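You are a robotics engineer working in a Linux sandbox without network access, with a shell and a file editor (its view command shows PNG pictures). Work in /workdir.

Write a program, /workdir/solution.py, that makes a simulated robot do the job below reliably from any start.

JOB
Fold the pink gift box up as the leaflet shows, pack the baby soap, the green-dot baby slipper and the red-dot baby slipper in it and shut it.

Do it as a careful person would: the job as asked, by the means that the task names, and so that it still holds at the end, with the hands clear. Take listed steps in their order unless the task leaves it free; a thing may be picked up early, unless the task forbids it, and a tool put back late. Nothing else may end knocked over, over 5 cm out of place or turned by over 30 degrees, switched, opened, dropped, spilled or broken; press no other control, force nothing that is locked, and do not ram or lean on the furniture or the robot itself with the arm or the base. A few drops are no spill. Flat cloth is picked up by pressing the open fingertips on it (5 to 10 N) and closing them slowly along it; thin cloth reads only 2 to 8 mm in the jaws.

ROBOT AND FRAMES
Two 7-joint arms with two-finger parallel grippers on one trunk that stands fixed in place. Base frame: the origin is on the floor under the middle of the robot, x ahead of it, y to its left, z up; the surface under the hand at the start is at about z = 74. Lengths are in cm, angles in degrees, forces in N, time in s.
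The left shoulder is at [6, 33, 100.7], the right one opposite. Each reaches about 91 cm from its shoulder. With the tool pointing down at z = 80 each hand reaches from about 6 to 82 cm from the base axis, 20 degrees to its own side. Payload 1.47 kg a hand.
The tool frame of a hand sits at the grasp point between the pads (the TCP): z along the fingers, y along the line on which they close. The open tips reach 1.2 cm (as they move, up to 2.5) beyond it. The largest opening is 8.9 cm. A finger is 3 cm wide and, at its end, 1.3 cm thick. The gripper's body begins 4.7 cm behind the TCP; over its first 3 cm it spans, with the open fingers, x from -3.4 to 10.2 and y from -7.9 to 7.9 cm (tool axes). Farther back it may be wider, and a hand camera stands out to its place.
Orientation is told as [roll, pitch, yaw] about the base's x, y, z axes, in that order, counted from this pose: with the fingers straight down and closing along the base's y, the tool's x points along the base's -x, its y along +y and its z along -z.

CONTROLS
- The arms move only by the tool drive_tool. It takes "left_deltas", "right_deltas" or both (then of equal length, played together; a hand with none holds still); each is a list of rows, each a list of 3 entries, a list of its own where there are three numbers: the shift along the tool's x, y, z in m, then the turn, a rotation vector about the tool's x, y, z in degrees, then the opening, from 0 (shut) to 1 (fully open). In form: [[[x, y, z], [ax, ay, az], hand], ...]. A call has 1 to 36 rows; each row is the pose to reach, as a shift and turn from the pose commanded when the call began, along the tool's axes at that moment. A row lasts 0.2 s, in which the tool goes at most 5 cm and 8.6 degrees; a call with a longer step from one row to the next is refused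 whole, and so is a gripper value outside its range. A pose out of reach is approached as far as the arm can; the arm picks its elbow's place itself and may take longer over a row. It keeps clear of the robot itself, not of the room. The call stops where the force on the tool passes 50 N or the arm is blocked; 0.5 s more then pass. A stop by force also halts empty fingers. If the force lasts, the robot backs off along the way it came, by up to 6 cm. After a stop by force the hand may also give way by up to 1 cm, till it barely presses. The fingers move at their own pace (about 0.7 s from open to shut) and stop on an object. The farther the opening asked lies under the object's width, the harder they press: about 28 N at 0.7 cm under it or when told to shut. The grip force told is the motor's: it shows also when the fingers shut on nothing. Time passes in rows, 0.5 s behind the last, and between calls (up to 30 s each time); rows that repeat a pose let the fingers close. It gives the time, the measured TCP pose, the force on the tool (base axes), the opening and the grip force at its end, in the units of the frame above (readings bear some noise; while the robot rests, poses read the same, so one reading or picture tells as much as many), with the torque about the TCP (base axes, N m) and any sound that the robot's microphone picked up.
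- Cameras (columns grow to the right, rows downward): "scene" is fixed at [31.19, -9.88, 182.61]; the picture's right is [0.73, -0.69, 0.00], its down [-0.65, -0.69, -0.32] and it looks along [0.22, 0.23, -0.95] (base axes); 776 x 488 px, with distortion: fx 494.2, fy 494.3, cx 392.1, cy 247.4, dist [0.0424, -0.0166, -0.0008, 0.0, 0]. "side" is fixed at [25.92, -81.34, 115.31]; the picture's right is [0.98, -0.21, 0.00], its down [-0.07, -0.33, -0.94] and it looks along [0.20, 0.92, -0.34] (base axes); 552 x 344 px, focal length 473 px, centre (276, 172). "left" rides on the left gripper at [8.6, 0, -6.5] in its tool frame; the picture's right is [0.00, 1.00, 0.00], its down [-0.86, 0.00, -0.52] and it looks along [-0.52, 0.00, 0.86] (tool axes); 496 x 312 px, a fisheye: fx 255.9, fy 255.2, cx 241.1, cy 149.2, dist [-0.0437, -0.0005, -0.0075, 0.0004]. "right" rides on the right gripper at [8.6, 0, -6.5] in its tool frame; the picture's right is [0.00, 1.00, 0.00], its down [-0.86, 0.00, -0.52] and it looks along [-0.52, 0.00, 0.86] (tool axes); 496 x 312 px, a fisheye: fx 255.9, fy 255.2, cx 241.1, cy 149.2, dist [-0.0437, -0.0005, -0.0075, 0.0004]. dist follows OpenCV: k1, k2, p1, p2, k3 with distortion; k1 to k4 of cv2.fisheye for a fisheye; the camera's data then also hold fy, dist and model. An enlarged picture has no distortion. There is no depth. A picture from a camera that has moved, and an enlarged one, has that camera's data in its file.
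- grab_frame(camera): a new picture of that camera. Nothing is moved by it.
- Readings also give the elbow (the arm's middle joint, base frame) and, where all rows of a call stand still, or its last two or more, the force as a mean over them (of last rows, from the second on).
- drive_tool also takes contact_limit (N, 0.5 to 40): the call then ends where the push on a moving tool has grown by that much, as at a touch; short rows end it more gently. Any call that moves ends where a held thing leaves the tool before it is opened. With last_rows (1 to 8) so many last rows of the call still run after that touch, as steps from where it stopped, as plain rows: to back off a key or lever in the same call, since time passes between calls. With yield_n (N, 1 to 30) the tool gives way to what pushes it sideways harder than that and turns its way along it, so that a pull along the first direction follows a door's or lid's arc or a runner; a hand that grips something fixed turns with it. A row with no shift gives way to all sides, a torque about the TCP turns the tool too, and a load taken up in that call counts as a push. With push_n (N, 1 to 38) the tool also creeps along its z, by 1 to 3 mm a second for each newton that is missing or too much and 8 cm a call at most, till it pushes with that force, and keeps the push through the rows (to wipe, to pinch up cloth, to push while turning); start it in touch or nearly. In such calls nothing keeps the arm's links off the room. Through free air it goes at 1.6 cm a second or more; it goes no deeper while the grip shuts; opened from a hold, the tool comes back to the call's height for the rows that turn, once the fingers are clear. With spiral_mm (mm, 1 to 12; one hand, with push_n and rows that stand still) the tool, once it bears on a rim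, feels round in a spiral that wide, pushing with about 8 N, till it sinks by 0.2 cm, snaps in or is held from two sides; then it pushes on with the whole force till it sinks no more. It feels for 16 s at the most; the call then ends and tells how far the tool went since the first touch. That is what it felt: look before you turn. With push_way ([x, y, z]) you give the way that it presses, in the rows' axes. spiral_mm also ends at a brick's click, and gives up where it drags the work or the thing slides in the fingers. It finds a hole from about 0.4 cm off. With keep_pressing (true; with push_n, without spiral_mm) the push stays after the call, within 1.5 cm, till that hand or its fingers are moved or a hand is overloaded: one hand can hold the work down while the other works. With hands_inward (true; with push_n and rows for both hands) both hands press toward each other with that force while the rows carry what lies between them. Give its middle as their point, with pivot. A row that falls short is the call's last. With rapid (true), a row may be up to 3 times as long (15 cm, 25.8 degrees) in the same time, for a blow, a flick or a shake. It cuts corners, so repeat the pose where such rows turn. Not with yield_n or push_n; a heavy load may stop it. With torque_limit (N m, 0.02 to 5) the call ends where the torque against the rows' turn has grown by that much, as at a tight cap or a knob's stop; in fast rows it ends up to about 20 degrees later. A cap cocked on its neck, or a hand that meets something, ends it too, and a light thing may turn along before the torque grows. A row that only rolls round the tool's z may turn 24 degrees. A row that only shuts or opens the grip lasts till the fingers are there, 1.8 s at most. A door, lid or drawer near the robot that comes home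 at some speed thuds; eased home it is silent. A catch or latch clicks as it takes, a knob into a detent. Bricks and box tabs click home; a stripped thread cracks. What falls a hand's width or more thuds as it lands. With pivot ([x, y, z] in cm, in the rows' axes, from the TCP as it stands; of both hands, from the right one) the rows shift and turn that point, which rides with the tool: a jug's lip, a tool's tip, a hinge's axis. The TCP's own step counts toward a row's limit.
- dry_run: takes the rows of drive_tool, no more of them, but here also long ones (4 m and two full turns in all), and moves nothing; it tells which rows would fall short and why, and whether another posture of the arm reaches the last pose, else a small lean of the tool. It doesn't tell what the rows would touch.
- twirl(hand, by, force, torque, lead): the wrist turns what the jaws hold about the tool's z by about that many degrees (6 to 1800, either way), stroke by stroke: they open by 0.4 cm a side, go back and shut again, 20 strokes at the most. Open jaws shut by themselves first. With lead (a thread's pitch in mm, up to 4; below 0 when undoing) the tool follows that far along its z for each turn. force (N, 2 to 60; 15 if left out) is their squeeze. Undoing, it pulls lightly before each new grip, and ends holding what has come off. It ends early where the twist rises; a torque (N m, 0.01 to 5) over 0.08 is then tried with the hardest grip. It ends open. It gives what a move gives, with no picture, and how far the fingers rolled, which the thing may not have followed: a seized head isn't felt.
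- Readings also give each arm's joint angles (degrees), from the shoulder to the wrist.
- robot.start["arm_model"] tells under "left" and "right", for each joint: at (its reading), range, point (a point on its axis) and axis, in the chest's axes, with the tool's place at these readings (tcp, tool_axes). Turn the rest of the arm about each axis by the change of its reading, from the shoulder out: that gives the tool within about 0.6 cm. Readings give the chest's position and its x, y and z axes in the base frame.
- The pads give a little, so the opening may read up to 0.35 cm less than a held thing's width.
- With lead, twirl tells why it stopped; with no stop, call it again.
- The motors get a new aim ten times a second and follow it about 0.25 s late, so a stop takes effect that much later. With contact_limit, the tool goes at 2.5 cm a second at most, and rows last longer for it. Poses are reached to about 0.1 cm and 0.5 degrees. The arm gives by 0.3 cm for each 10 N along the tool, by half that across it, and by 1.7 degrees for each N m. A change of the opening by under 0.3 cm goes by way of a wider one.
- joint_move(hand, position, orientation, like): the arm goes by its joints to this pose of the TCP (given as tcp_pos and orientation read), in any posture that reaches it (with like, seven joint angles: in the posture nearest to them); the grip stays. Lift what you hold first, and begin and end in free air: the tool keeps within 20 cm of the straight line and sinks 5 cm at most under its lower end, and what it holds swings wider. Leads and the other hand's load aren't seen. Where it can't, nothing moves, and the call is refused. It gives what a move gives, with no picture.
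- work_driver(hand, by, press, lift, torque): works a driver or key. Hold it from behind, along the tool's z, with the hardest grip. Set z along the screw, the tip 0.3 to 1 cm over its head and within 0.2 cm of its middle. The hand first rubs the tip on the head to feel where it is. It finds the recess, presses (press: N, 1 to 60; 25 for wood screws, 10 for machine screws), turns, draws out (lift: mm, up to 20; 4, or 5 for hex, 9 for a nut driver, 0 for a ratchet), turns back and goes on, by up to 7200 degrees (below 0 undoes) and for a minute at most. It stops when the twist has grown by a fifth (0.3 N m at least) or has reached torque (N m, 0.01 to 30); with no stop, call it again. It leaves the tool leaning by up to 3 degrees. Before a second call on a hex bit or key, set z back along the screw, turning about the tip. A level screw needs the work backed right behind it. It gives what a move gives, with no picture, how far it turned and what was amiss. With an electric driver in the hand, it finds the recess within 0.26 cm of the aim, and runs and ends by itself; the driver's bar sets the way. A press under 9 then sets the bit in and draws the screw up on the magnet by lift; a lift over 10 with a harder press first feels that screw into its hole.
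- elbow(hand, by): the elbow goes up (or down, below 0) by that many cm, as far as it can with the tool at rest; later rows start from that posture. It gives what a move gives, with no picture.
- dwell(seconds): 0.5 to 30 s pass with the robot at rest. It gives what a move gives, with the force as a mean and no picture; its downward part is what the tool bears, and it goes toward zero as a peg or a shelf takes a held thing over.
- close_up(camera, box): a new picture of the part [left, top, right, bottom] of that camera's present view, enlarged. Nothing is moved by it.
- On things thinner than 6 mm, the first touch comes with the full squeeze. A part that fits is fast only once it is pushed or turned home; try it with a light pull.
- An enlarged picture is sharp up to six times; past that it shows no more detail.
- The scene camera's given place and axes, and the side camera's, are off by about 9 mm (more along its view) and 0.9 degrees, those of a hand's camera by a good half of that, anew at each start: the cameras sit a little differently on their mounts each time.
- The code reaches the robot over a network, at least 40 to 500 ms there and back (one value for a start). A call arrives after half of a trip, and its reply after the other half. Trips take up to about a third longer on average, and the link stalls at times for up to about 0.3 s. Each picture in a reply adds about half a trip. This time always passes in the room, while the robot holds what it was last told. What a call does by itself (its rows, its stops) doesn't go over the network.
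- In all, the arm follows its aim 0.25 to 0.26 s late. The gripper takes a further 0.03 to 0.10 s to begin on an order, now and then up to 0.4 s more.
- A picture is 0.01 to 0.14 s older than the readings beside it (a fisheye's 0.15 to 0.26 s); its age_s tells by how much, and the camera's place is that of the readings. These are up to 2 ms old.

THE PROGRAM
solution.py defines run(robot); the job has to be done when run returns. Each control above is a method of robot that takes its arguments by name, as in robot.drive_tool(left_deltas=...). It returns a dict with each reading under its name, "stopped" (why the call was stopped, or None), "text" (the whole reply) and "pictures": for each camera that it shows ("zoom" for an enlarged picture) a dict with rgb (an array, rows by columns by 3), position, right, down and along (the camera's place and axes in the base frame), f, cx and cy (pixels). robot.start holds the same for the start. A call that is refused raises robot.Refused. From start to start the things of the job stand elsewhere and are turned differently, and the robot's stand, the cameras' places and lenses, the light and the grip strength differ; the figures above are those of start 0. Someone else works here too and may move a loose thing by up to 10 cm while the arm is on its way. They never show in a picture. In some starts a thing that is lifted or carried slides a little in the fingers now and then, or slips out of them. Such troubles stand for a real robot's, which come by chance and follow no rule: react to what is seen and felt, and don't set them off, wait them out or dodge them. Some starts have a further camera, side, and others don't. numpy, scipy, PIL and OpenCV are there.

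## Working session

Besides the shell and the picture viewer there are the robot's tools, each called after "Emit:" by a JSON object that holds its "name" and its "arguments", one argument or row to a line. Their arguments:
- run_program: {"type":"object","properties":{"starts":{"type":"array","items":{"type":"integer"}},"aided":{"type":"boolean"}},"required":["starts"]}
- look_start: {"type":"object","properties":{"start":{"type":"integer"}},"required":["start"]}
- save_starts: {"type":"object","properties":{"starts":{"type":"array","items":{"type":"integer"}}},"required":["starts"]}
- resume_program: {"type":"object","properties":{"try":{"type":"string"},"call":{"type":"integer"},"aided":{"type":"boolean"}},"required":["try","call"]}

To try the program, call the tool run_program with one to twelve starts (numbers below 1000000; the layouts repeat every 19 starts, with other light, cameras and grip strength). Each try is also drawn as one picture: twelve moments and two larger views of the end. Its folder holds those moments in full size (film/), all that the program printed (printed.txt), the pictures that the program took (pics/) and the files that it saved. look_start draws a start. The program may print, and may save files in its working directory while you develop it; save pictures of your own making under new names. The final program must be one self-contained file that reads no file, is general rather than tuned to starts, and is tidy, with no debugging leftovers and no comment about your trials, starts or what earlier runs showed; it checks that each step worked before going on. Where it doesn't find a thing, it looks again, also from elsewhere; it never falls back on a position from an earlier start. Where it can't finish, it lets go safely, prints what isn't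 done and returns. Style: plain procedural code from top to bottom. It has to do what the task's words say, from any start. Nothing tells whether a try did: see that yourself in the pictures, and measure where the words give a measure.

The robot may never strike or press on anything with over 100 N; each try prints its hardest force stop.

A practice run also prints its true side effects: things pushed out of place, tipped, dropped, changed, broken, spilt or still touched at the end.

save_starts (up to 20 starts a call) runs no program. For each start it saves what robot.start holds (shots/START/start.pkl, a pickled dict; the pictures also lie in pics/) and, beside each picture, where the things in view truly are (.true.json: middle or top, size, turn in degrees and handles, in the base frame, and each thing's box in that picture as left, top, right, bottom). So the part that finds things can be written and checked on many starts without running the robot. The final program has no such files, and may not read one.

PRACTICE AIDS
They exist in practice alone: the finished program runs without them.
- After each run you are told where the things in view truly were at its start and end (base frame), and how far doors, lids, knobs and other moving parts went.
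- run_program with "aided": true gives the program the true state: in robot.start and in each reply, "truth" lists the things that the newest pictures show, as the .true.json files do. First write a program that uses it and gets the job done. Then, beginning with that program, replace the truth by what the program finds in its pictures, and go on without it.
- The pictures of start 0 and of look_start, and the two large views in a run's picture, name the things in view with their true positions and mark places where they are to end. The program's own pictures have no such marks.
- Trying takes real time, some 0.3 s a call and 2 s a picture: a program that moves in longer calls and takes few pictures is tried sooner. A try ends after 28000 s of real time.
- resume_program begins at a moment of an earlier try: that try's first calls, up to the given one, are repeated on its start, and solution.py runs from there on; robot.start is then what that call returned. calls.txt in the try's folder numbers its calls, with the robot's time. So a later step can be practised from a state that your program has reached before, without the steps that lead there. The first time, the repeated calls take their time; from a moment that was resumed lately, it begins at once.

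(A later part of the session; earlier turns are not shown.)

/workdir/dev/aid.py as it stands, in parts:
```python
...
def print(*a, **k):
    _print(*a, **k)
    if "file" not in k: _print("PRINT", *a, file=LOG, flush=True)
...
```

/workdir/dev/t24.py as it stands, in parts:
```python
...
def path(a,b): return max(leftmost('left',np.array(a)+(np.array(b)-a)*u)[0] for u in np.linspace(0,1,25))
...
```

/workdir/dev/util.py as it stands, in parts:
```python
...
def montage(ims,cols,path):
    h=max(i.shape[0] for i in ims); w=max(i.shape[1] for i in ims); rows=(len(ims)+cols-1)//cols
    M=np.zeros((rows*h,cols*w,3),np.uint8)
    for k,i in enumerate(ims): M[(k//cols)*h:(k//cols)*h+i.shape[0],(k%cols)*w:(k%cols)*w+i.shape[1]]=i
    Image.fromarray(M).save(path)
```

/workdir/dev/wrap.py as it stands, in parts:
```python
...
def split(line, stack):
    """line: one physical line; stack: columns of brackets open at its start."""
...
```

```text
truly, parts that move: pink gift box left back ear turns from 90 (shut) to 0 (open) degrees: 0 at the start, -25.5 to 140.4 on the way, 89.6 at the end; pink gift box left lid wing turns from 90 (shut) to 0 (open) degrees: 0 at the start, -0.9 to 147.1 on the way, 89 at the end; pink gift box right outer wall turns from 90 (shut) to 0 (open) degrees: 0 at the start, -0.1 to 90.4 on the way, 89.6 at the end; pink gift box right wall top turns from 90 (shut) to 0 (open) degrees: 0 at the start, -0.1 to 94.3 on the way, 87.9 at the end; pink gift box right inner wall turns from 90 (shut) to 0 (open) degrees: 0 at the start, 0 to 108.8 on the way, 91.4 at the end; pink gift box right front ear turns from 90 (shut) to 0 (open) degrees: -0 at the start, -14.4 to 141.6 on the way, 89.5 at the end; pink gift box left wall top turns from 90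 (shut) to 0 (open) degrees: 0 at the start, -1.5 to 93.9 on the way, 88.5 at the end; pink gift box left inner wall turns from 90 (shut) to 0 (open) degrees: 0 at the start, -1.6 to 109.6 on the way, 90.8 at the end
The box is folded, packed and shut.

start 203: the program ran to its end; ended at 1032 s after 463 calls; force stops 0; side effects: none; picture: runs/091_start203/film.png
truly, at the start (base frame, cm): pink gift box middle [40.6, -0.2, 74.1], turned -99.0 degrees; baby soap middle [59.0, 17.7, 75.2], turned 39.0 degrees; pink gift box inside top [41.0, -0.3, 74.3], turned -99.0 degrees; green-dot baby slipper middle [30.0, 30.4, 75.6], turned 163.0 degrees; red-dot baby slipper middle [44.6, -30.7, 75.6], turned 127.0 degrees; pink gift box right back ear middle [47.5, -14.7, 74.1], turned to 0.0 degrees (shut 90.0, open 0.0); pink gift box right outer wall middle [38.5, -13.9, 74.1], turned to 0.0 degrees (shut 90.0, open 0.0); pink gift box right wall top middle [37.9, -17.3, 74.1], turned to 0.0 degrees (shut 90.0, open 0.0); pink gift box right inner wall middle [37.4, -20.6, 74.1], turned to 0.0 degrees (shut 90.0, open 0.0); gift box leaflet middle [82.3, 27.2, 87.3], turned -88.0 degrees; pink gift box right lid wing middle [56.9, -14.8, 74.1], turned to 0.0 degrees (shut 90.0, open 0.0); pink gift box back wall middle [49.7, -1.6, 74.1], turned to -0.0 degrees (shut 90.0, open 0.0); pink gift box right front ear middle [29.6, -11.9, 74.1], turned to -0.0 degrees (shut 90.0, open 0.0); pink gift box lid middle [58.6, -3.0, 74.1], turned to -0.0 degrees (shut 90.0, open 0.0); pink gift box left back ear middle [51.6, 11.5, 74.1], turned to 0.0 degrees (shut 90.0, open 0.0); pink gift box left lid wing middle [60.6, 8.8, 74.1], turned to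 0.0 degrees (shut 90.0, open 0.0)
truly, at the end (base frame, cm): pink gift box middle [48.2, 0.7, 74.1], turned -86.0 degrees; baby soap middle [48.2, 0.6, 75.5], turned 3.0 degrees; pink gift box inside top [48.6, 0.8, 74.3], turned -86.0 degrees; green-dot baby slipper middle [48.1, 6.4, 75.9], turned -87.0 degrees; red-dot baby slipper middle [48.8, -4.6, 75.9], turned -87.0 degrees; pink gift box left wall top middle [47.5, 11.2, 80.2], turned to 91.6 degrees (shut 90.0, open 0.0); pink gift box right wall top middle [48.8, -9.8, 80.3], turned to 90.0 degrees (shut 90.0, open 0.0); pink gift box left outer wall middle [47.5, 11.6, 77.2], turned to 89.6 degrees (shut 90.0, open 0.0); pink gift box left front ear middle [44.1, 11.0, 77.1], turned to 89.5 degrees (shut 90.0, open 0.0); pink gift box left lid wing middle [47.5, 10.5, 77.8], turned to 89.0 degrees (shut 90.0, open 0.0); pink gift box left inner wall middle [47.5, 10.9, 77.2], turned to 87.7 degrees (shut 90.0, open 0.0); pink gift box right front ear middle [45.4, -10.0, 77.1], turned to 89.5 degrees (shut 90.0, open 0.0); pink gift box right outer wall middle [48.8, -10.1, 77.2], turned to 89.5 degrees (shut 90.0, open 0.0); pink gift box left back ear middle [50.8, 11.5, 77.0], turned to 89.6 degrees (shut 90.0, open 0.0); pink gift box right lid wing middle [48.8, -9.0, 77.8], turned to 89.0 degrees (shut 90.0, open 0.0); pink gift box right inner wall middle [48.8, -9.4, 77.2], turned to 89.3 degrees (shut 90.0, open 0.0)
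truly, parts that move: pink gift box right back ear turns from 90 (shut) to 0 (open) degrees: 0 at the start, -27.8 to 140.4 on the way, 89.5 at the end; pink gift box right outer wall turns from 90 (shut) to 0 (open) degrees: 0 at the start, -0.5 to 90.4 on the way, 89.5 at the end; pink gift box right wall top turns from 90 (shut) to 0 (open) degrees: 0 at the start, -0.1 to 98.2 on the way, 90 at the end; pink gift box right inner wall turns from 90 (shut) to 0 (open) degrees: 0 at the start, 0 to 108.7 on the way, 89.3 at the end; pink gift box right lid wing turns from 90 (shut) to 0 (open) degrees: 0 at the start, -0.2 to 142.1 on the way, 89 at the end; pink gift box back wall turns from 90 (shut) to 0 (open) degrees: -0 at the start, -0 to 147.7 on the way, 91.3 at the end; pink gift box right front ear turns from 90 (shut) to 0 (open) degrees: -0 at the start, -18.1 to 142.8 on the way, 89.5 at the end; pink gift box lid turns from 90 (shut) to 0 (open) degrees: -0 at the start, -2.1 to 91 on the way, 90.9 at the end
Trying again, as the left hand was stopped: stopped in row 2 (left hand): the held thing left the tool; the commanded pose is now the measured one.
Trying again, as the right hand was stopped: stopped in row 9 (right hand): the held thing left the tool; the commanded pose is now the measured one.
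The box is folded, packed and shut.

start 204: the program ran to its end; ended at 910 s after 371 calls; force stops 0; side effects: none; picture: runs/091_start204/film.png
truly, at the start (base frame, cm): pink gift box middle [39.4, -2.3, 74.1], turned -71.0 degrees; baby soap middle [56.5, 31.5, 75.2], turned 170.0 degrees; pink gift box inside top [39.8, -2.1, 74.3], turned -71.0 degrees; green-dot baby slipper middle [44.3, 35.3, 75.6], turned 72.0 degrees; red-dot baby slipper middle [39.9, -29.5, 75.6], turned -112.0 degrees; pink gift box left back ear middle [43.6, 13.2, 74.1], turned to 0.0 degrees (shut 90.0, open 0.0); pink gift box left inner wall middle [32.6, 17.2, 74.1], turned to 0.0 degrees (shut 90.0, open 0.0); pink gift box left lid wing middle [52.8, 15.1, 74.1], turned to 0.0 degrees (shut 90.0, open 0.0); pink gift box left wall top middle [33.7, 14.0, 74.1], turned to 0.0 degrees (shut 90.0, open 0.0); pink gift box right outer wall middle [44.0, -15.4, 74.1], turned to 0.0 degrees (shut 90.0, open 0.0); pink gift box right wall top middle [45.2, -18.6, 74.1], turned to 0.0 degrees (shut 90.0, open 0.0); pink gift box right inner wall middle [46.3, -21.7, 74.1], turned to 0.0 degrees (shut 90.0, open 0.0); pink gift box left outer wall middle [34.8, 10.9, 74.1], turned to 0.0 degrees (shut 90.0, open 0.0); pink gift box right front ear middle [35.3, -17.8, 74.1], turned to -0.0 degrees (shut 90.0, open 0.0); pink gift box right back ear middle [52.4, -11.7, 74.1], turned to 0.0 degrees (shut 90.0, open 0.0); pink gift box front wall middle [30.8, -5.3, 74.1], turned to 0.0 degrees (shut 90.0, open 0.0)
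truly, at the end (base frame, cm): pink gift box middle [47.9, 1.8, 74.1], turned -87.0 degrees; baby soap middle [48.2, 1.9, 75.5], turned 3.0 degrees; pink gift box inside top [48.3, 1.8, 74.3], turned -87.0 degrees; green-dot baby slipper middle [47.9, 7.6, 75.9], turned -88.0 degrees; red-dot baby slipper middle [48.6, -4.3, 75.9], turned 94.0 degrees; pink gift box left wall top middle [47.2, 12.3, 80.3], turned to 89.7 degrees (shut 90.0, open 0.0); pink gift box right wall top middle [48.5, -8.7, 80.3], turned to 87.2 degrees (shut 90.0, open 0.0); pink gift box left outer wall middle [47.2, 12.6, 77.2], turned to 89.5 degrees (shut 90.0, open 0.0); pink gift box left front ear middle [43.8, 12.0, 77.1], turned to 89.5 degrees (shut 90.0, open 0.0); pink gift box left lid wing middle [47.3, 11.5, 77.8], turned to 89.0 degrees (shut 90.0, open 0.0); pink gift box left inner wall middle [47.3, 11.9, 77.3], turned to 89.6 degrees (shut 90.0, open 0.0); pink gift box left back ear middle [50.6, 12.5, 77.0], turned to 89.6 degrees (shut 90.0, open 0.0); pink gift box right front ear middle [45.1, -8.9, 77.1], turned to 89.5 degrees (shut 90.0, open 0.0); pink gift box right outer wall middle [48.5, -9.1, 77.2], turned to 89.6 degrees (shut 90.0, open 0.0); pink gift box right lid wing middle [48.5, -8.0, 77.8], turned to 89.0 degrees (shut 90.0, open 0.0); pink gift box right inner wall middle [48.5, -8.4, 77.3], turned to 92.1 degrees (shut 90.0, open 0.0)
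truly, parts that move: pink gift box left back ear turns from 90 (shut) to 0 (open) degrees: 0 at the start, -24.4 to 140.1 on the way, 89.6 at the end; pink gift box left inner wall turns from 90 (shut) to 0 (open) degrees: 0 at the start, 0 to 109.6 on the way, 89.6 at the end; pink gift box left lid wing turns from 90 (shut) to 0 (open) degrees: 0 at the start, -1 to 145.7 on the way, 89 at the end; pink gift box left wall top turns from 90 (shut) to 0 (open) degrees: 0 at the start, -0.3 to 94.4 on the way, 89.7 at the end; pink gift box right outer wall turns from 90 (shut) to 0 (open) degrees: 0 at the start, -1.2 to 90.4 on the way, 89.6 at the end; pink gift box right wall top turns from 90 (shut) to 0 (open) degrees: 0 at the start, -1.4 to 96.3 on the way, 87.2 at the end; pink gift box right inner wall turns from 90 (shut) to 0 (open) degrees: 0 at the start, -1.4 to 109.4 on the way, 92.1 at the end; pink gift box left outer wall turns from 90 (shut) to 0 (open) degrees: 0 at the start, -1.1 to 90.4 on the way, 89.5 at the end
The box is folded, packed and shut.

start 205: the program ran to its end; ended at 904 s after 397 calls; force stops 0; side effects: none; picture: runs/091_start205/film.png
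truly, at the start (base frame, cm): pink gift box middle [52.7, -1.9, 74.1], turned -142.0 degrees; baby soap middle [62.8, 23.4, 75.2], turned 124.0 degrees; pink gift box inside top [53.0, -2.3, 74.3], turned -142.0 degrees; green-dot baby slipper middle [46.1, 31.7, 75.6], turned 139.0 degrees; red-dot baby slipper middle [42.0, -31.0, 75.6], turned -82.0 degrees; pink gift box right outer wall middle [41.7, -10.4, 74.1], turned to 0.0 degrees (shut 90.0, open 0.0); pink gift box right back ear middle [47.8, -17.2, 74.1], turned to 0.0 degrees (shut 90.0, open 0.0); pink gift box right wall top middle [39.1, -12.5, 74.1], turned to 0.0 degrees (shut 90.0, open 0.0); pink gift box right inner wall middle [36.4, -14.6, 74.1], turned to 0.0 degrees (shut 90.0, open 0.0); pink gift box right front ear middle [36.7, -2.9, 74.1], turned to -0.0 degrees (shut 90.0, open 0.0); pink gift box right lid wing middle [54.5, -23.8, 74.1], turned to 0.0 degrees (shut 90.0, open 0.0); pink gift box back wall middle [58.4, -9.2, 74.1], turned to -0.0 degrees (shut 90.0, open 0.0); pink gift box left front ear middle [57.7, 13.3, 74.1], turned to -0.0 degrees (shut 90.0, open 0.0); pink gift box front wall middle [47.1, 5.3, 74.1], turned to 0.0 degrees (shut 90.0, open 0.0); pink gift box lid middle [63.9, -16.4, 74.1], turned to -0.0 degrees (shut 90.0, open 0.0); pink gift box left outer wall middle [63.7, 6.6, 74.1], turned to 0.0 degrees (shut 90.0, open 0.0)
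truly, at the end (base frame, cm): pink gift box middle [48.3, 0.5, 74.1], turned -87.0 degrees; baby soap middle [48.2, 0.1, 75.5], turned 3.0 degrees; pink gift box inside top [48.7, 0.5, 74.3], turned -87.0 degrees; green-dot baby slipper middle [48.1, 5.7, 75.9], turned -87.0 degrees; red-dot baby slipper middle [48.9, -5.5, 75.9], turned 92.0 degrees; pink gift box left wall top middle [47.7, 11.0, 80.2], turned to 91.4 degrees (shut 90.0, open 0.0); pink gift box right wall top middle [48.8, -10.0, 80.2], turned to 94.8 degrees (shut 90.0, open 0.0); pink gift box left outer wall middle [47.7, 11.3, 77.2], turned to 89.6 degrees (shut 90.0, open 0.0); pink gift box left front ear middle [44.2, 10.8, 77.1], turned to 89.5 degrees (shut 90.0, open 0.0); pink gift box left lid wing middle [47.7, 10.2, 77.8], turned to 89.0 degrees (shut 90.0, open 0.0); pink gift box left inner wall middle [47.7, 10.6, 77.2], turned to 87.9 degrees (shut 90.0, open 0.0); pink gift box right outer wall middle [48.8, -10.4, 77.2], turned to 89.6 degrees (shut 90.0, open 0.0); pink gift box right front ear middle [45.4, -10.2, 77.1], turned to 89.5 degrees (shut 90.0, open 0.0); pink gift box left back ear middle [51.0, 11.1, 77.0], turned to 89.6 degrees (shut 90.0, open 0.0); pink gift box right lid wing middle [48.8, -9.3, 77.8], turned to 87.9 degrees (shut 90.0, open 0.0); pink gift box right inner wall middle [48.8, -9.7, 77.2], turned to 85.5 degrees (shut 90.0, open 0.0)
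truly, parts that move: pink gift box right outer wall turns from 90 (shut) to 0 (open) degrees: 0 at the start, 0 to 90.4 on the way, 89.6 at the end; pink gift box right back ear turns from 90 (shut) to 0 (open) degrees: 0 at the start, -27.8 to 138.9 on the way, 89.6 at the end; pink gift box right wall top turns from 90 (shut) to 0 (open) degrees: 0 at the start, 0 to 97.1 on the way, 94.8 at the end; pink gift box right inner wall turns from 90 (shut) to 0 (open) degrees: 0 at the start, 0 to 109.3 on the way, 85.5 at the end; pink gift box right front ear turns from 90 (shut) to 0 (open) degrees: -0 at the start, -17.2 to 139.7 on the way, 89.5 at the end; pink gift box right lid wing turns from 90 (shut) to 0 (open) degrees: 0 at the start, -0.2 to 138.1 on the way, 87.9 at the end; pink gift box back wall turns from 90 (shut) to 0 (open) degrees: -0 at the start, -0 to 148 on the way, 91.3 at the end; pink gift box left front ear turns from 90 (shut) to 0 (open) degrees: -0 at the start, -17.2 to 142.7 on the way, 89.5 at the end
The box is folded, packed and shut.

start 206: the program ran to its end; ended at 925 s after 401 calls; force stops 0; side effects: none; picture: runs/091_start206/film.png
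truly, at the start (base frame, cm): pink gift box middle [46.3, -2.4, 74.1], turned -111.0 degrees; baby soap middle [49.5, 42.2, 75.2], turned 5.0 degrees; pink gift box inside top [46.7, -2.5, 74.3], turned -111.0 degrees; green-dot baby slipper middle [32.9, 21.3, 75.6], turned -153.0 degrees; red-dot baby slipper middle [47.5, -30.9, 75.6], turned -62.0 degrees; pink gift box right outer wall middle [41.2, -15.3, 74.1], turned to 0.0 degrees (shut 90.0, open 0.0); pink gift box right wall top middle [40.0, -18.4, 74.1], turned to 0.0 degrees (shut 90.0, open 0.0); pink gift box right back ear middle [49.9, -18.0, 74.1], turned to 0.0 degrees (shut 90.0, open 0.0); pink gift box right inner wall middle [38.8, -21.5, 74.1], turned to 0.0 degrees (shut 90.0, open 0.0); pink gift box right front ear middle [33.0, -11.4, 74.1], turned to -0.0 degrees (shut 90.0, open 0.0); pink gift box back wall middle [54.9, -5.7, 74.1], turned to -0.0 degrees (shut 90.0, open 0.0); pink gift box front wall middle [37.8, 1.0, 74.1], turned to 0.0 degrees (shut 90.0, open 0.0); pink gift box right lid wing middle [59.0, -20.2, 74.1], turned to 0.0 degrees (shut 90.0, open 0.0); pink gift box lid middle [63.3, -9.0, 74.1], turned to -0.0 degrees (shut 90.0, open 0.0); pink gift box left outer wall middle [51.4, 10.6, 74.1], turned to 0.0 degrees (shut 90.0, open 0.0); pink gift box left back ear middle [59.6, 6.6, 74.1], turned to 0.0 degrees (shut 90.0, open 0.0)
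truly, at the end (base frame, cm): pink gift box middle [48.3, 1.2, 74.1], turned -87.0 degrees; baby soap middle [49.0, 1.5, 75.5], turned -176.0 degrees; pink gift box inside top [48.7, 1.2, 74.3], turned -87.0 degrees; green-dot baby slipper middle [48.3, 7.2, 75.9], turned 93.0 degrees; red-dot baby slipper middle [48.9, -4.8, 75.9], turned 93.0 degrees; pink gift box left wall top middle [47.7, 11.7, 80.3], turned to 88.9 degrees (shut 90.0, open 0.0); pink gift box right wall top middle [48.8, -9.3, 80.2], turned to 94.9 degrees (shut 90.0, open 0.0); pink gift box left outer wall middle [47.7, 12.0, 77.2], turned to 89.5 degrees (shut 90.0, open 0.0); pink gift box left front ear middle [44.2, 11.5, 77.1], turned to 89.5 degrees (shut 90.0, open 0.0); pink gift box left lid wing middle [47.7, 10.9, 77.8], turned to 89.0 degrees (shut 90.0, open 0.0); pink gift box left inner wall middle [47.7, 11.3, 77.3], turned to 90.5 degrees (shut 90.0, open 0.0); pink gift box left back ear middle [51.0, 11.9, 77.0], turned to 89.6 degrees (shut 90.0, open 0.0); pink gift box right front ear middle [45.4, -9.5, 77.1], turned to 89.5 degrees (shut 90.0, open 0.0); pink gift box right outer wall middle [48.9, -9.6, 77.2], turned to 89.6 degrees (shut 90.0, open 0.0); pink gift box right lid wing middle [48.8, -8.6, 77.8], turned to 87.9 degrees (shut 90.0, open 0.0); pink gift box right inner wall middle [48.8, -9.0, 77.2], turned to 85.5 degrees (shut 90.0, open 0.0)
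truly, parts that move: pink gift box right outer wall turns from 90 (shut) to 0 (open) degrees: 0 at the start, -0.6 to 90.4 on the way, 89.6 at the end; pink gift box right wall top turns from 90 (shut) to 0 (open) degrees: 0 at the start, -1.1 to 98.4 on the way, 94.9 at the end; pink gift box right back ear turns from 90 (shut) to 0 (open) degrees: 0 at the start, -25.9 to 143.2 on the way, 89.5 at the end; pink gift box right inner wall turns from 90 (shut) to 0 (open) degrees: 0 at the start, -1.2 to 109.7 on the way, 85.5 at the end; pink gift box right front ear turns from 90 (shut) to 0 (open) degrees: -0 at the start, -16.6 to 146.1 on the way, 89.5 at the end; pink gift box back wall turns from 90 (shut) to 0 (open) degrees: -0 at the start, -0 to 147 on the way, 91.3 at the end; pink gift box front wall turns from 90 (shut) to 0 (open) degrees: 0 at the start, -3.9 to 143.8 on the way, 89.1 at the end; pink gift box right lid wing turns from 90 (shut) to 0 (open) degrees: 0 at the start, -0.5 to 140.8 on the way, 87.9 at the end
Trying again, as the green-dot baby slipper is not under the hand.
The box is folded, packed and shut.

start 207: the program ran to its end; ended at 1041 s after 429 calls; force stops 0; side effects: none; picture: runs/091_start207/film.png
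truly, at the start (base frame, cm): pink gift box middle [32.0, 5.4, 74.1], turned -106.0 degrees; baby soap middle [46.8, 47.9, 75.2], turned 76.0 degrees; pink gift box inside top [32.3, 5.3, 74.3], turned -106.0 degrees; green-dot baby slipper middle [51.1, 33.3, 75.6], turned -53.0 degrees; red-dot baby slipper middle [40.9, -23.2, 75.6], turned 56.0 degrees; pink gift box tuck flap middle [57.9, -2.0, 74.1], turned to -0.0 degrees (shut 90.0, open 0.0); pink gift box lid middle [49.5, 0.4, 74.1], turned to -0.0 degrees (shut 90.0, open 0.0); pink gift box right lid wing middle [46.3, -11.2, 74.1], turned to 0.0 degrees (shut 90.0, open 0.0); pink gift box left inner wall middle [37.6, 25.2, 74.1], turned to 0.0 degrees (shut 90.0, open 0.0); pink gift box back wall middle [40.8, 2.8, 74.1], turned to -0.0 degrees (shut 90.0, open 0.0); pink gift box left lid wing middle [52.9, 11.8, 74.1], turned to 0.0 degrees (shut 90.0, open 0.0); pink gift box left wall top middle [36.7, 22.0, 74.1], turned to 0.0 degrees (shut 90.0, open 0.0); pink gift box right back ear middle [37.1, -9.8, 74.1], turned to 0.0 degrees (shut 90.0, open 0.0); pink gift box left outer wall middle [35.8, 18.7, 74.1], turned to 0.0 degrees (shut 90.0, open 0.0); pink gift box left back ear middle [44.3, 15.6, 74.1], turned to 0.0 degrees (shut 90.0, open 0.0); pink gift box left front ear middle [26.9, 20.6, 74.1], turned to -0.0 degrees (shut 90.0, open 0.0)
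truly, at the end (base frame, cm): pink gift box middle [48.1, 10.9, 74.1], turned -86.0 degrees; baby soap middle [48.1, 11.0, 75.5], turned 4.0 degrees; pink gift box inside top [48.5, 10.9, 74.3], turned -86.0 degrees; green-dot baby slipper middle [48.0, 16.8, 75.9], turned 96.0 degrees; red-dot baby slipper middle [48.9, 5.4, 75.9], turned 94.0 degrees; pink gift box left wall top middle [47.3, 21.4, 80.2], turned to 90.5 degrees (shut 90.0, open 0.0); pink gift box right wall top middle [48.9, 0.4, 80.3], turned to 87.5 degrees (shut 90.0, open 0.0); pink gift box left outer wall middle [47.3, 21.7, 77.2], turned to 89.6 degrees (shut 90.0, open 0.0); pink gift box left front ear middle [43.9, 21.1, 77.1], turned to 89.5 degrees (shut 90.0, open 0.0); pink gift box left lid wing middle [47.4, 20.6, 77.8], turned to 89.0 degrees (shut 90.0, open 0.0); pink gift box left inner wall middle [47.4, 21.0, 77.2], turned to 88.8 degrees (shut 90.0, open 0.0); pink gift box right front ear middle [45.5, 0.1, 77.1], turned to 89.5 degrees (shut 90.0, open 0.0); pink gift box left back ear middle [50.7, 21.6, 77.0], turned to 89.6 degrees (shut 90.0, open 0.0); pink gift box right outer wall middle [48.9, 0.0, 77.2], turned to 89.6 degrees (shut 90.0, open 0.0); pink gift box right lid wing middle [48.8, 1.2, 77.8], turned to 89.0 degrees (shut 90.0, open 0.0); pink gift box right inner wall middle [48.9, 0.8, 77.3], turned to 91.8 degrees (shut 90.0, open 0.0)
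truly, parts that move: pink gift box tuck flap turns from 90 (shut) to 0 (open) degrees: -0 at the start, -0 to 111.9 on the way, 88.6 at the end; pink gift box lid turns from 90 (shut) to 0 (open) degrees: -0 at the start, -2.6 to 91 on the way, 90.9 at the end; pink gift box right lid wing turns from 90 (shut) to 0 (open) degrees: 0 at the start, -0.2 to 141.8 on the way, 89 at the end; pink gift box left inner wall turns from 90 (shut) to 0 (open) degrees: 0 at the start, -1.4 to 109.3 on the way, 88.8 at the end; pink gift box back wall turns from 90 (shut) to 0 (open) degrees: -0 at the start, -0 to 146.2 on the way, 91.3 at the end; pink gift box left lid wing turns from 90 (shut) to 0 (open) degrees: 0 at the start, -0.3 to 150.8 on the way, 89 at the end; pink gift box left wall top turns from 90 (shut) to 0 (open) degrees: 0 at the start, -1.4 to 99.3 on the way, 90.5 at the end; pink gift box right back ear turns from 90 (shut) to 0 (open) degrees: 0 at the start, -23.6 to 140.9 on the way, 89.6 at the end
Trying again, as the green-dot baby slipper is not under the hand.
The box is folded, packed and shut.

start 208: the program ran to its end; ended at 880 s after 403 calls; force stops 0; side effects: none; picture: runs/091_start208/film.png
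truly, at the start (base frame, cm): pink gift box middle [41.9, 11.7, 74.1], turned -77.0 degrees; baby soap middle [59.7, 35.9, 75.2], turned -25.0 degrees; pink gift box inside top [42.3, 11.8, 74.3], turned -77.0 degrees; green-dot baby slipper middle [47.3, 39.6, 75.6], turned -163.0 degrees; red-dot baby slipper middle [40.7, -23.5, 75.6], turned -109.0 degrees; pink gift box left inner wall middle [37.2, 31.8, 74.1], turned to 0.0 degrees (shut 90.0, open 0.0); pink gift box left back ear middle [47.7, 26.7, 74.1], turned to 0.0 degrees (shut 90.0, open 0.0); pink gift box left wall top middle [37.9, 28.6, 74.1], turned to 0.0 degrees (shut 90.0, open 0.0); pink gift box right wall top middle [45.8, -5.1, 74.1], turned to 0.0 degrees (shut 90.0, open 0.0); pink gift box right inner wall middle [46.6, -8.3, 74.1], turned to 0.0 degrees (shut 90.0, open 0.0); pink gift box left lid wing middle [57.0, 27.6, 74.1], turned to 0.0 degrees (shut 90.0, open 0.0); pink gift box left outer wall middle [38.7, 25.3, 74.1], turned to 0.0 degrees (shut 90.0, open 0.0); pink gift box right outer wall middle [45.1, -1.8, 74.1], turned to 0.0 degrees (shut 90.0, open 0.0); pink gift box right front ear middle [36.1, -3.2, 74.1], turned to -0.0 degrees (shut 90.0, open 0.0); pink gift box right back ear middle [53.8, 0.9, 74.1], turned to 0.0 degrees (shut 90.0, open 0.0); pink gift box left front ear middle [30.0, 22.5, 74.1], turned to -0.0 degrees (shut 90.0, open 0.0)
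truly, at the end (base frame, cm): pink gift box middle [48.0, 11.0, 74.1], turned -87.0 degrees; baby soap middle [47.9, 11.2, 75.5], turned -177.0 degrees; pink gift box inside top [48.4, 11.1, 74.3], turned -87.0 degrees; green-dot baby slipper middle [48.0, 17.2, 75.9], turned 92.0 degrees; red-dot baby slipper middle [48.6, 5.3, 75.9], turned 92.0 degrees; pink gift box left wall top middle [47.5, 21.6, 80.3], turned to 88.3 degrees (shut 90.0, open 0.0); pink gift box right wall top middle [48.5, 0.5, 80.2], turned to 93.9 degrees (shut 90.0, open 0.0); pink gift box left outer wall middle [47.5, 21.9, 77.2], turned to 89.5 degrees (shut 90.0, open 0.0); pink gift box left front ear middle [44.1, 21.4, 77.1], turned to 89.5 degrees (shut 90.0, open 0.0); pink gift box left lid wing middle [47.5, 20.8, 77.8], turned to 89.0 degrees (shut 90.0, open 0.0); pink gift box left inner wall middle [47.5, 21.2, 77.3], turned to 91.1 degrees (shut 90.0, open 0.0); pink gift box right outer wall middle [48.5, 0.2, 77.2], turned to 89.6 degrees (shut 90.0, open 0.0); pink gift box right front ear middle [45.1, 0.4, 77.1], turned to 89.5 degrees (shut 90.0, open 0.0); pink gift box left back ear middle [50.8, 21.7, 77.0], turned to 89.6 degrees (shut 90.0, open 0.0); pink gift box right lid wing middle [48.5, 1.3, 77.8], turned to 89.0 degrees (shut 90.0, open 0.0); pink gift box right inner wall middle [48.5, 0.9, 77.2], turned to 85.5 degrees (shut 90.0, open 0.0)
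truly, parts that move: pink gift box left inner wall turns from 90 (shut) to 0 (open) degrees: 0 at the start, 0 to 107.5 on the way, 91.1 at the end; pink gift box left back ear turns from 90 (shut) to 0 (open) degrees: 0 at the start, -26 to 142.3 on the way, 89.6 at the end; pink gift box left wall top turns from 90 (shut) to 0 (open) degrees: 0 at the start, -0.3 to 99.1 on the way, 88.3 at the end; pink gift box right wall top turns from 90 (shut) to 0 (open) degrees: 0 at the start, -0.2 to 98.9 on the way, 93.9 at the end; pink gift box right inner wall turns from 90 (shut) to 0 (open) degrees: 0 at the start, 0 to 109.1 on the way, 85.5 at the end; pink gift box left lid wing turns from 90 (shut) to 0 (open) degrees: 0 at the start, -0.2 to 147.2 on the way, 89 at the end; pink gift box left outer wall turns from 90 (shut) to 0 (open) degrees: 0 at the start, -0.4 to 90.4 on the way, 89.5 at the end; pink gift box right outer wall turns from 90 (shut) to 0 (open) degrees: 0 at the start, 0 to 90.4 on the way, 89.6 at the end
The box is folded, packed and shut.

start 209: the program ran to its end; ended at 980 s after 406 calls; force stops 0; side effects: none; picture: runs/091_start209/film.png
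truly, at the start (base frame, cm): pink gift box middle [57.2, 3.2, 74.1], turned -174.0 degrees; baby soap middle [55.0, 37.4, 75.2], turned 138.0 degrees; pink gift box inside top [57.2, 2.8, 74.3], turned -174.0 degrees; green-dot baby slipper middle [41.8, 34.3, 75.6], turned 129.0 degrees; red-dot baby slipper middle [39.9, -26.6, 75.6], turned -101.0 degrees; pink gift box right back ear middle [44.9, -7.2, 74.1], turned to 0.0 degrees (shut 90.0, open 0.0); pink gift box right inner wall middle [36.7, 1.1, 74.1], turned to 0.0 degrees (shut 90.0, open 0.0); pink gift box right wall top middle [40.0, 1.5, 74.1], turned to 0.0 degrees (shut 90.0, open 0.0); pink gift box right outer wall middle [43.4, 1.8, 74.1], turned to 0.0 degrees (shut 90.0, open 0.0); pink gift box right lid wing middle [47.1, -16.3, 74.1], turned to 0.0 degrees (shut 90.0, open 0.0); pink gift box right front ear middle [43.1, 10.9, 74.1], turned to -0.0 degrees (shut 90.0, open 0.0); pink gift box back wall middle [58.1, -6.0, 74.1], turned to -0.0 degrees (shut 90.0, open 0.0); pink gift box front wall middle [56.3, 12.3, 74.1], turned to 0.0 degrees (shut 90.0, open 0.0); pink gift box lid middle [59.0, -15.0, 74.1], turned to -0.0 degrees (shut 90.0, open 0.0); pink gift box tuck flap middle [59.8, -23.6, 74.1], turned to -0.0 degrees (shut 90.0, open 0.0)
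truly, at the end (base frame, cm): pink gift box middle [48.9, 6.3, 74.1], turned -91.0 degrees; baby soap middle [49.5, 6.4, 75.5], turned -2.0 degrees; pink gift box inside top [49.3, 6.3, 74.3], turned -91.0 degrees; green-dot baby slipper middle [49.2, 12.2, 75.9], turned -91.0 degrees; red-dot baby slipper middle [49.2, 0.7, 75.9], turned 89.0 degrees; pink gift box left wall top middle [49.0, 16.9, 80.3], turned to 89.5 degrees (shut 90.0, open 0.0); pink gift box right wall top middle [48.8, -4.2, 80.2], turned to 94.9 degrees (shut 90.0, open 0.0); pink gift box left outer wall middle [49.0, 17.2, 77.2], turned to 89.5 degrees (shut 90.0, open 0.0); pink gift box left front ear middle [45.6, 16.9, 77.1], turned to 89.5 degrees (shut 90.0, open 0.0); pink gift box left lid wing middle [49.0, 16.1, 77.8], turned to 89.0 degrees (shut 90.0, open 0.0); pink gift box left inner wall middle [49.0, 16.5, 77.3], turned to 89.8 degrees (shut 90.0, open 0.0); pink gift box right outer wall middle [48.8, -4.5, 77.2], turned to 89.6 degrees (shut 90.0, open 0.0); pink gift box right front ear middle [45.4, -4.1, 77.1], turned to 89.5 degrees (shut 90.0, open 0.0); pink gift box left back ear middle [52.4, 16.8, 77.0], turned to 89.6 degrees (shut 90.0, open 0.0); pink gift box right lid wing middle [48.8, -3.4, 77.8], turned to 87.9 degrees (shut 90.0, open 0.0); pink gift box right inner wall middle [48.8, -3.9, 77.2], turned to 85.4 degrees (shut 90.0, open 0.0)
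truly, parts that move: pink gift box right back ear turns from 90 (shut) to 0 (open) degrees: 0 at the start, -24.6 to 143.2 on the way, 89.6 at the end; pink gift box right inner wall turns from 90 (shut) to 0 (open) degrees: 0 at the start, 0 to 109.5 on the way, 85.4 at the end; pink gift box right wall top turns from 90 (shut) to 0 (open) degrees: 0 at the start, 0 to 99.1 on the way, 94.9 at the end; pink gift box right outer wall turns from 90 (shut) to 0 (open) degrees: 0 at the start, 0 to 90.4 on the way, 89.6 at the end; pink gift box right lid wing turns from 90 (shut) to 0 (open) degrees: 0 at the start, 0 to 139.4 on the way, 87.9 at the end; pink gift box right front ear turns from 90 (shut) to 0 (open) degrees: -0 at the start, -22 to 141.3 on the way, 89.5 at the end; pink gift box back wall turns from 90 (shut) to 0 (open) degrees: -0 at the start, -0 to 146.6 on the way, 91.3 at the end; pink gift box front wall turns from 90 (shut) to 0 (open) degrees: 0 at the start, -2.4 to 145.9 on the way, 89.1 at the end
The box is folded, packed and shut.

start 210: the program ran to its end; ended at 1017 s after 413 calls; force stops 0; side effects: none; picture: runs/091_start210/film.png
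truly, at the start (base frame, cm): pink gift box middle [45.7, -9.4, 74.1], turned 5.0 degrees; baby soap middle [52.4, 27.1, 75.2], turned 67.0 degrees; pink gift box inside top [45.7, -9.0, 74.3], turned 5.0 degrees; green-dot baby slipper middle [26.1, 21.5, 75.6], turned 121.0 degrees; red-dot baby slipper middle [37.4, -32.0, 75.6], turned 85.0 degrees; pink gift box front wall middle [46.5, -18.5, 74.1], turned to 0.0 degrees (shut 90.0, open 0.0); pink gift box left front ear middle [33.3, -19.5, 74.1], turned to -0.0 degrees (shut 90.0, open 0.0); pink gift box right front ear middle [59.6, -17.3, 74.1], turned to -0.0 degrees (shut 90.0, open 0.0); pink gift box left outer wall middle [31.9, -10.5, 74.1], turned to 0.0 degrees (shut 90.0, open 0.0); pink gift box left wall top middle [28.5, -10.8, 74.1], turned to 0.0 degrees (shut 90.0, open 0.0); pink gift box right outer wall middle [59.6, -8.2, 74.1], turned to 0.0 degrees (shut 90.0, open 0.0); pink gift box left inner wall middle [25.2, -11.1, 74.1], turned to 0.0 degrees (shut 90.0, open 0.0); small left-foot black cat slipper middle [33.8, -46.1, 77.0], turned 94.0 degrees; pink gift box back wall middle [44.9, -0.2, 74.1], turned to -0.0 degrees (shut 90.0, open 0.0); pink gift box left lid wing middle [32.3, 7.9, 74.1], turned to 0.0 degrees (shut 90.0, open 0.0); pink gift box lid middle [44.2, 8.8, 74.1], turned to -0.0 degrees (shut 90.0, open 0.0)
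truly, at the end (base frame, cm): pink gift box middle [48.2, 1.0, 74.1], turned -86.0 degrees; baby soap middle [48.4, 1.0, 75.5], turned 5.0 degrees; pink gift box inside top [48.6, 1.0, 74.3], turned -86.0 degrees; green-dot baby slipper middle [48.1, 6.8, 75.9], turned -85.0 degrees; red-dot baby slipper middle [48.9, -4.7, 75.9], turned -85.0 degrees; pink gift box left wall top middle [47.4, 11.5, 80.2], turned to 91.6 degrees (shut 90.0, open 0.0); pink gift box right wall top middle [49.0, -9.5, 80.3], turned to 87.5 degrees (shut 90.0, open 0.0); pink gift box left outer wall middle [47.4, 11.8, 77.2], turned to 89.6 degrees (shut 90.0, open 0.0); pink gift box left front ear middle [43.9, 11.2, 77.1], turned to 89.5 degrees (shut 90.0, open 0.0); pink gift box left lid wing middle [47.4, 10.7, 77.8], turned to 89.0 degrees (shut 90.0, open 0.0); pink gift box left inner wall middle [47.4, 11.1, 77.2], turned to 87.8 degrees (shut 90.0, open 0.0); pink gift box left back ear middle [50.7, 11.7, 77.0], turned to 89.6 degrees (shut 90.0, open 0.0); pink gift box right front ear middle [45.5, -9.7, 77.1], turned to 89.5 degrees (shut 90.0, open 0.0); pink gift box right outer wall middle [49.0, -9.8, 77.2], turned to 89.6 degrees (shut 90.0, open 0.0); pink gift box right lid wing middle [48.9, -8.7, 77.8], turned to 89.0 degrees (shut 90.0, open 0.0); pink gift box right inner wall middle [48.9, -9.1, 77.3], turned to 91.8 degrees (shut 90.0, open 0.0)
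truly, parts that move: pink gift box front wall turns from 90 (shut) to 0 (open) degrees: 0 at the start, -3.5 to 143.7 on the way, 89.1 at the end; pink gift box left front ear turns from 90 (shut) to 0 (open) degrees: -0 at the start, -16.5 to 141.8 on the way, 89.5 at the end; pink gift box right front ear turns from 90 (shut) to 0 (open) degrees: -0 at the start, -16.5 to 143.8 on the way, 89.5 at the end; pink gift box left outer wall turns from 90 (shut) to 0 (open) degrees: 0 at the start, -0.2 to 90.4 on the way, 89.6 at the end; pink gift box left wall top turns from 90 (shut) to 0 (open) degrees: 0 at the start, -0.2 to 98 on the way, 91.6 at the end; pink gift box right outer wall turns from 90 (shut) to 0 (open) degrees: 0 at the start, -1.9 to 90.4 on the way, 89.6 at the end; pink gift box left inner wall turns from 90 (shut) to 0 (open) degrees: 0 at the start, 0 to 110.3 on the way, 87.8 at the end; pink gift box back wall turns from 90 (shut) to 0 (open) degrees: -0 at the start, -0 to 147.1 on the way, 91.3 at the end
Trying again, as the fingers found no room beside the baby soap.
The box is folded, packed and shut.

start 211: the program ran to its end; ended at 853 s after 388 calls; force stops 0; side effects: none; picture: runs/091_start211/film.png
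truly, at the start (base frame, cm): pink gift box middle [53.6, 5.8, 74.1], turned -99.0 degrees; baby soap middle [64.1, 40.0, 75.2], turned -30.0 degrees; pink gift box inside top [54.0, 5.7, 74.3], turned -99.0 degrees; green-dot baby slipper middle [51.2, 41.8, 75.6], turned -12.0 degrees; red-dot baby slipper middle [59.0, -25.1, 75.6], turned -81.0 degrees; pink gift box right wall top middle [50.8, -11.3, 74.1], turned to 0.0 degrees (shut 90.0, open 0.0); pink gift box right inner wall middle [50.3, -14.6, 74.1], turned to 0.0 degrees (shut 90.0, open 0.0); pink gift box right front ear middle [42.5, -5.8, 74.1], turned to -0.0 degrees (shut 90.0, open 0.0); pink gift box right outer wall middle [51.3, -7.9, 74.1], turned to 0.0 degrees (shut 90.0, open 0.0); pink gift box right back ear middle [60.4, -8.7, 74.1], turned to 0.0 degrees (shut 90.0, open 0.0); pink gift box front wall middle [44.5, 7.3, 74.1], turned to 0.0 degrees (shut 90.0, open 0.0); pink gift box left front ear middle [46.7, 20.3, 74.1], turned to -0.0 degrees (shut 90.0, open 0.0); pink gift box back wall middle [62.7, 4.3, 74.1], turned to -0.0 degrees (shut 90.0, open 0.0); pink gift box left inner wall middle [56.9, 26.1, 74.1], turned to 0.0 degrees (shut 90.0, open 0.0); pink gift box right lid wing middle [69.8, -9.0, 74.1], turned to 0.0 degrees (shut 90.0, open 0.0); pink gift box left wall top middle [56.3, 22.8, 74.1], turned to 0.0 degrees (shut 90.0, open 0.0)
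truly, at the end (base frame, cm): pink gift box middle [48.6, 6.4, 74.1], turned -87.0 degrees; baby soap middle [48.7, 6.8, 75.5], turned -177.0 degrees; pink gift box inside top [49.0, 6.4, 74.3], turned -87.0 degrees; green-dot baby slipper middle [48.6, 11.9, 75.9], turned -89.0 degrees; red-dot baby slipper middle [49.2, 0.2, 75.9], turned 93.0 degrees; pink gift box left wall top middle [48.1, 16.9, 80.3], turned to 88.0 degrees (shut 90.0, open 0.0); pink gift box right wall top middle [49.1, -4.1, 80.2], turned to 94.9 degrees (shut 90.0, open 0.0); pink gift box left outer wall middle [48.0, 17.2, 77.2], turned to 89.6 degrees (shut 90.0, open 0.0); pink gift box left front ear middle [44.6, 16.7, 77.1], turned to 89.5 degrees (shut 90.0, open 0.0); pink gift box left lid wing middle [48.1, 16.1, 77.8], turned to 89.0 degrees (shut 90.0, open 0.0); pink gift box left inner wall middle [48.1, 16.5, 77.3], turned to 91.3 degrees (shut 90.0, open 0.0); pink gift box right front ear middle [45.7, -4.3, 77.1], turned to 89.5 degrees (shut 90.0, open 0.0); pink gift box left back ear middle [51.4, 17.1, 77.0], turned to 89.6 degrees (shut 90.0, open 0.0); pink gift box right outer wall middle [49.1, -4.4, 77.2], turned to 89.6 degrees (shut 90.0, open 0.0); pink gift box right lid wing middle [49.1, -3.4, 77.8], turned to 87.9 degrees (shut 90.0, open 0.0); pink gift box right inner wall middle [49.1, -3.8, 77.2], turned to 85.5 degrees (shut 90.0, open 0.0)
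truly, parts that move: pink gift box right wall top turns from 90 (shut) to 0 (open) degrees: 0 at the start, -0.2 to 97 on the way, 94.9 at the end; pink gift box right inner wall turns from 90 (shut) to 0 (open) degrees: 0 at the start, 0 to 109.2 on the way, 85.5 at the end; pink gift box right front ear turns from 90 (shut) to 0 (open) degrees: -0 at the start, -16.6 to 142.2 on the way, 89.5 at the end; pink gift box right outer wall turns from 90 (shut) to 0 (open) degrees: 0 at the start, 0 to 90.4 on the way, 89.6 at the end; pink gift box right back ear turns from 90 (shut) to 0 (open) degrees: 0 at the start, -26.2 to 140.5 on the way, 89.5 at the end; pink gift box front wall turns from 90 (shut) to 0 (open) degrees: 0 at the start, -3.8 to 143.8 on the way, 89.1 at the end; pink gift box left front ear turns from 90 (shut) to 0 (open) degrees: -0 at the start, -16.6 to 144.5 on the way, 89.5 at the end; pink gift box back wall turns from 90 (shut) to 0 (open) degrees: -0 at the start, -0 to 147.1 on the way, 91.3 at the end
Trying again, as the baby soap is not under the hand.
The box is folded, packed and shut.
```

```bash
cd /workdir; ls runs/091_start200 runs/091_start200/film; python3 -c "
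from PIL import Image
print(Image.open('runs/091_start200/film.png').size)
import glob
for f in sorted(glob.glob('runs/091_start200/film/*')): 
    if f.endswith('png') or f.endswith('jpg'): print(f, Image.open(f).size)
"; cat dev/show.py
```

```text
runs/091_start200:
calls.txt
film
film.png
pics
printed.txt
solution.py

runs/091_start200/film:
00_0s.png
01_25s.png
02_60s.png
03_108s.png
04_145s.png
05_190s.png
06_245s.png
07_314s.png
08_391s.png
09_538s.png
10_667s.png
11_797s.png
(1280, 1000)
runs/091_start200/film/00_0s.png (640, 400)
runs/091_start200/film/01_25s.png (640, 400)
runs/091_start200/film/02_60s.png (640, 400)
runs/091_start200/film/03_108s.png (640, 400)
runs/091_start200/film/04_145s.png (640, 400)
runs/091_start200/film/05_190s.png (640, 400)
runs/091_start200/film/06_245s.png (640, 400)
runs/091_start200/film/07_314s.png (640, 400)
runs/091_start200/film/08_391s.png (640, 400)
runs/091_start200/film/09_538s.png (640, 400)
runs/091_start200/film/10_667s.png (640, 400)
runs/091_start200/film/11_797s.png (640, 400)
import sys,glob; sys.path.insert(0,'/workdir/dev')
from util import *
d=sorted(glob.glob('/workdir/runs/*'))[-1] if len(sys.argv)<2 or sys.argv[1]=='-' else sorted(glob.glob('/workdir/runs/'+sys.argv[1]+'*'))[-1]
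pat=sys.argv[2] if len(sys.argv)>2 else 'zoom'
cols=int(sys.argv[3]) if len(sys.argv)>3 else 3
sc=float(sys.argv[4]) if len(sys.argv)>4 else 1.0
fs=[f for f in sorted(glob.glob(d+'/pics/*.png')) if any(p in f.split('/')[-1] for p in pat.split(',')) and not f.split('/')[-1].startswith('000')]
if len(sys.argv)>5: fs=eval('fs['+sys.argv[5]+']')
ims=[]
for f in fs:
    i=np.array(Image.open(f).convert('RGB')).astype(float); i=(255*(i/max(np.percentile(i,99),1)).clip(0,1)**0.75).astype(np.uint8)
    i=cv2.resize(i,None,fx=sc,fy=sc,interpolation=cv2.INTER_AREA); cv2.putText(i,f.split('/')[-1][:-4],(3,14),0,0.45,(255,255,0),1); ims.append(i)
montage(ims,cols,'/workdir/v.png'); print(d,len(ims))
```

View /workdir/runs/091_start203/film.png

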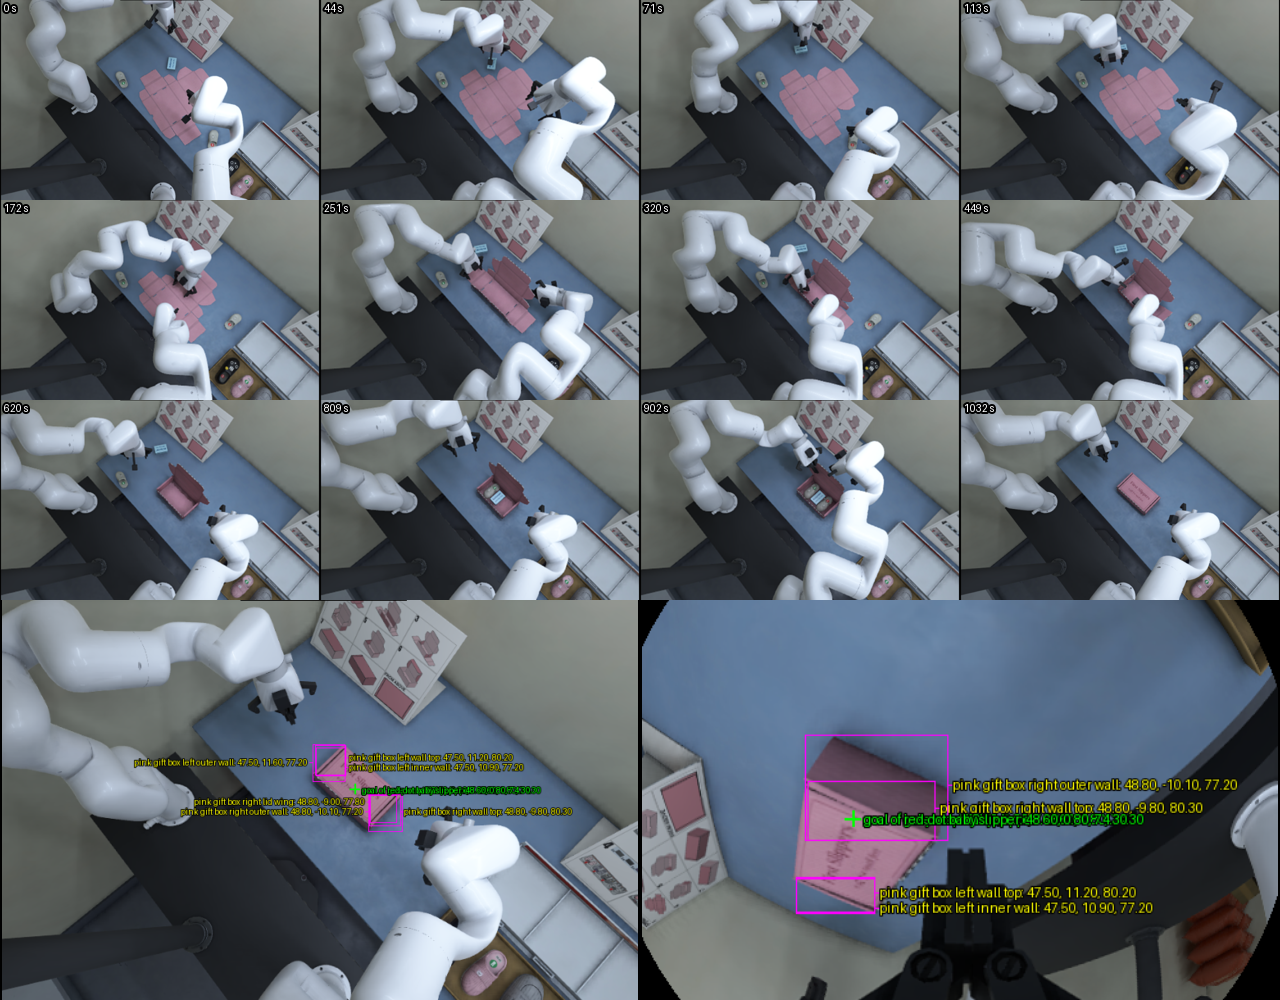

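```bash
cd /workdir; cat > dev/ends.py <<'EOF'
import sys,glob; sys.path.insert(0,'/workdir/dev')
from util import *
k=int(sys.argv[2]); ims=[]
for d in sorted(glob.glob('/workdir/runs/'+sys.argv[1]+'*')):
    f=sorted(glob.glob(d+'/pics/*.png'))[k]
    i=np.array(Image.open(f).convert('RGB')).astype(float); i=(255*(i/max(np.percentile(i,99),1)).clip(0,1)**0.75).astype(np.uint8)
    i=np.ascontiguousarray(i[20:290,70:400]); cv2.putText(i,d[-3:]+' '+f.split('/')[-1][:-4],(3,14),0,0.45,(255,255,0),1); ims.append(i)
montage(ims,4,sys.argv[3])
EOF
python3 dev/ends.py 091 -1 /workdir/v.png; python3 dev/ends.py 091 -2 /workdir/v2.png; grep -n -i "thud\|left the tool" runs/091_*/calls.txt | cut -c1-200 | head -20; head -3 runs/091_start203/calls.txt | cut -c1-200
```

```text
1 1.5 s drive_tool
2 3.0 s drive_tool
3 6.8 s joint_move
```

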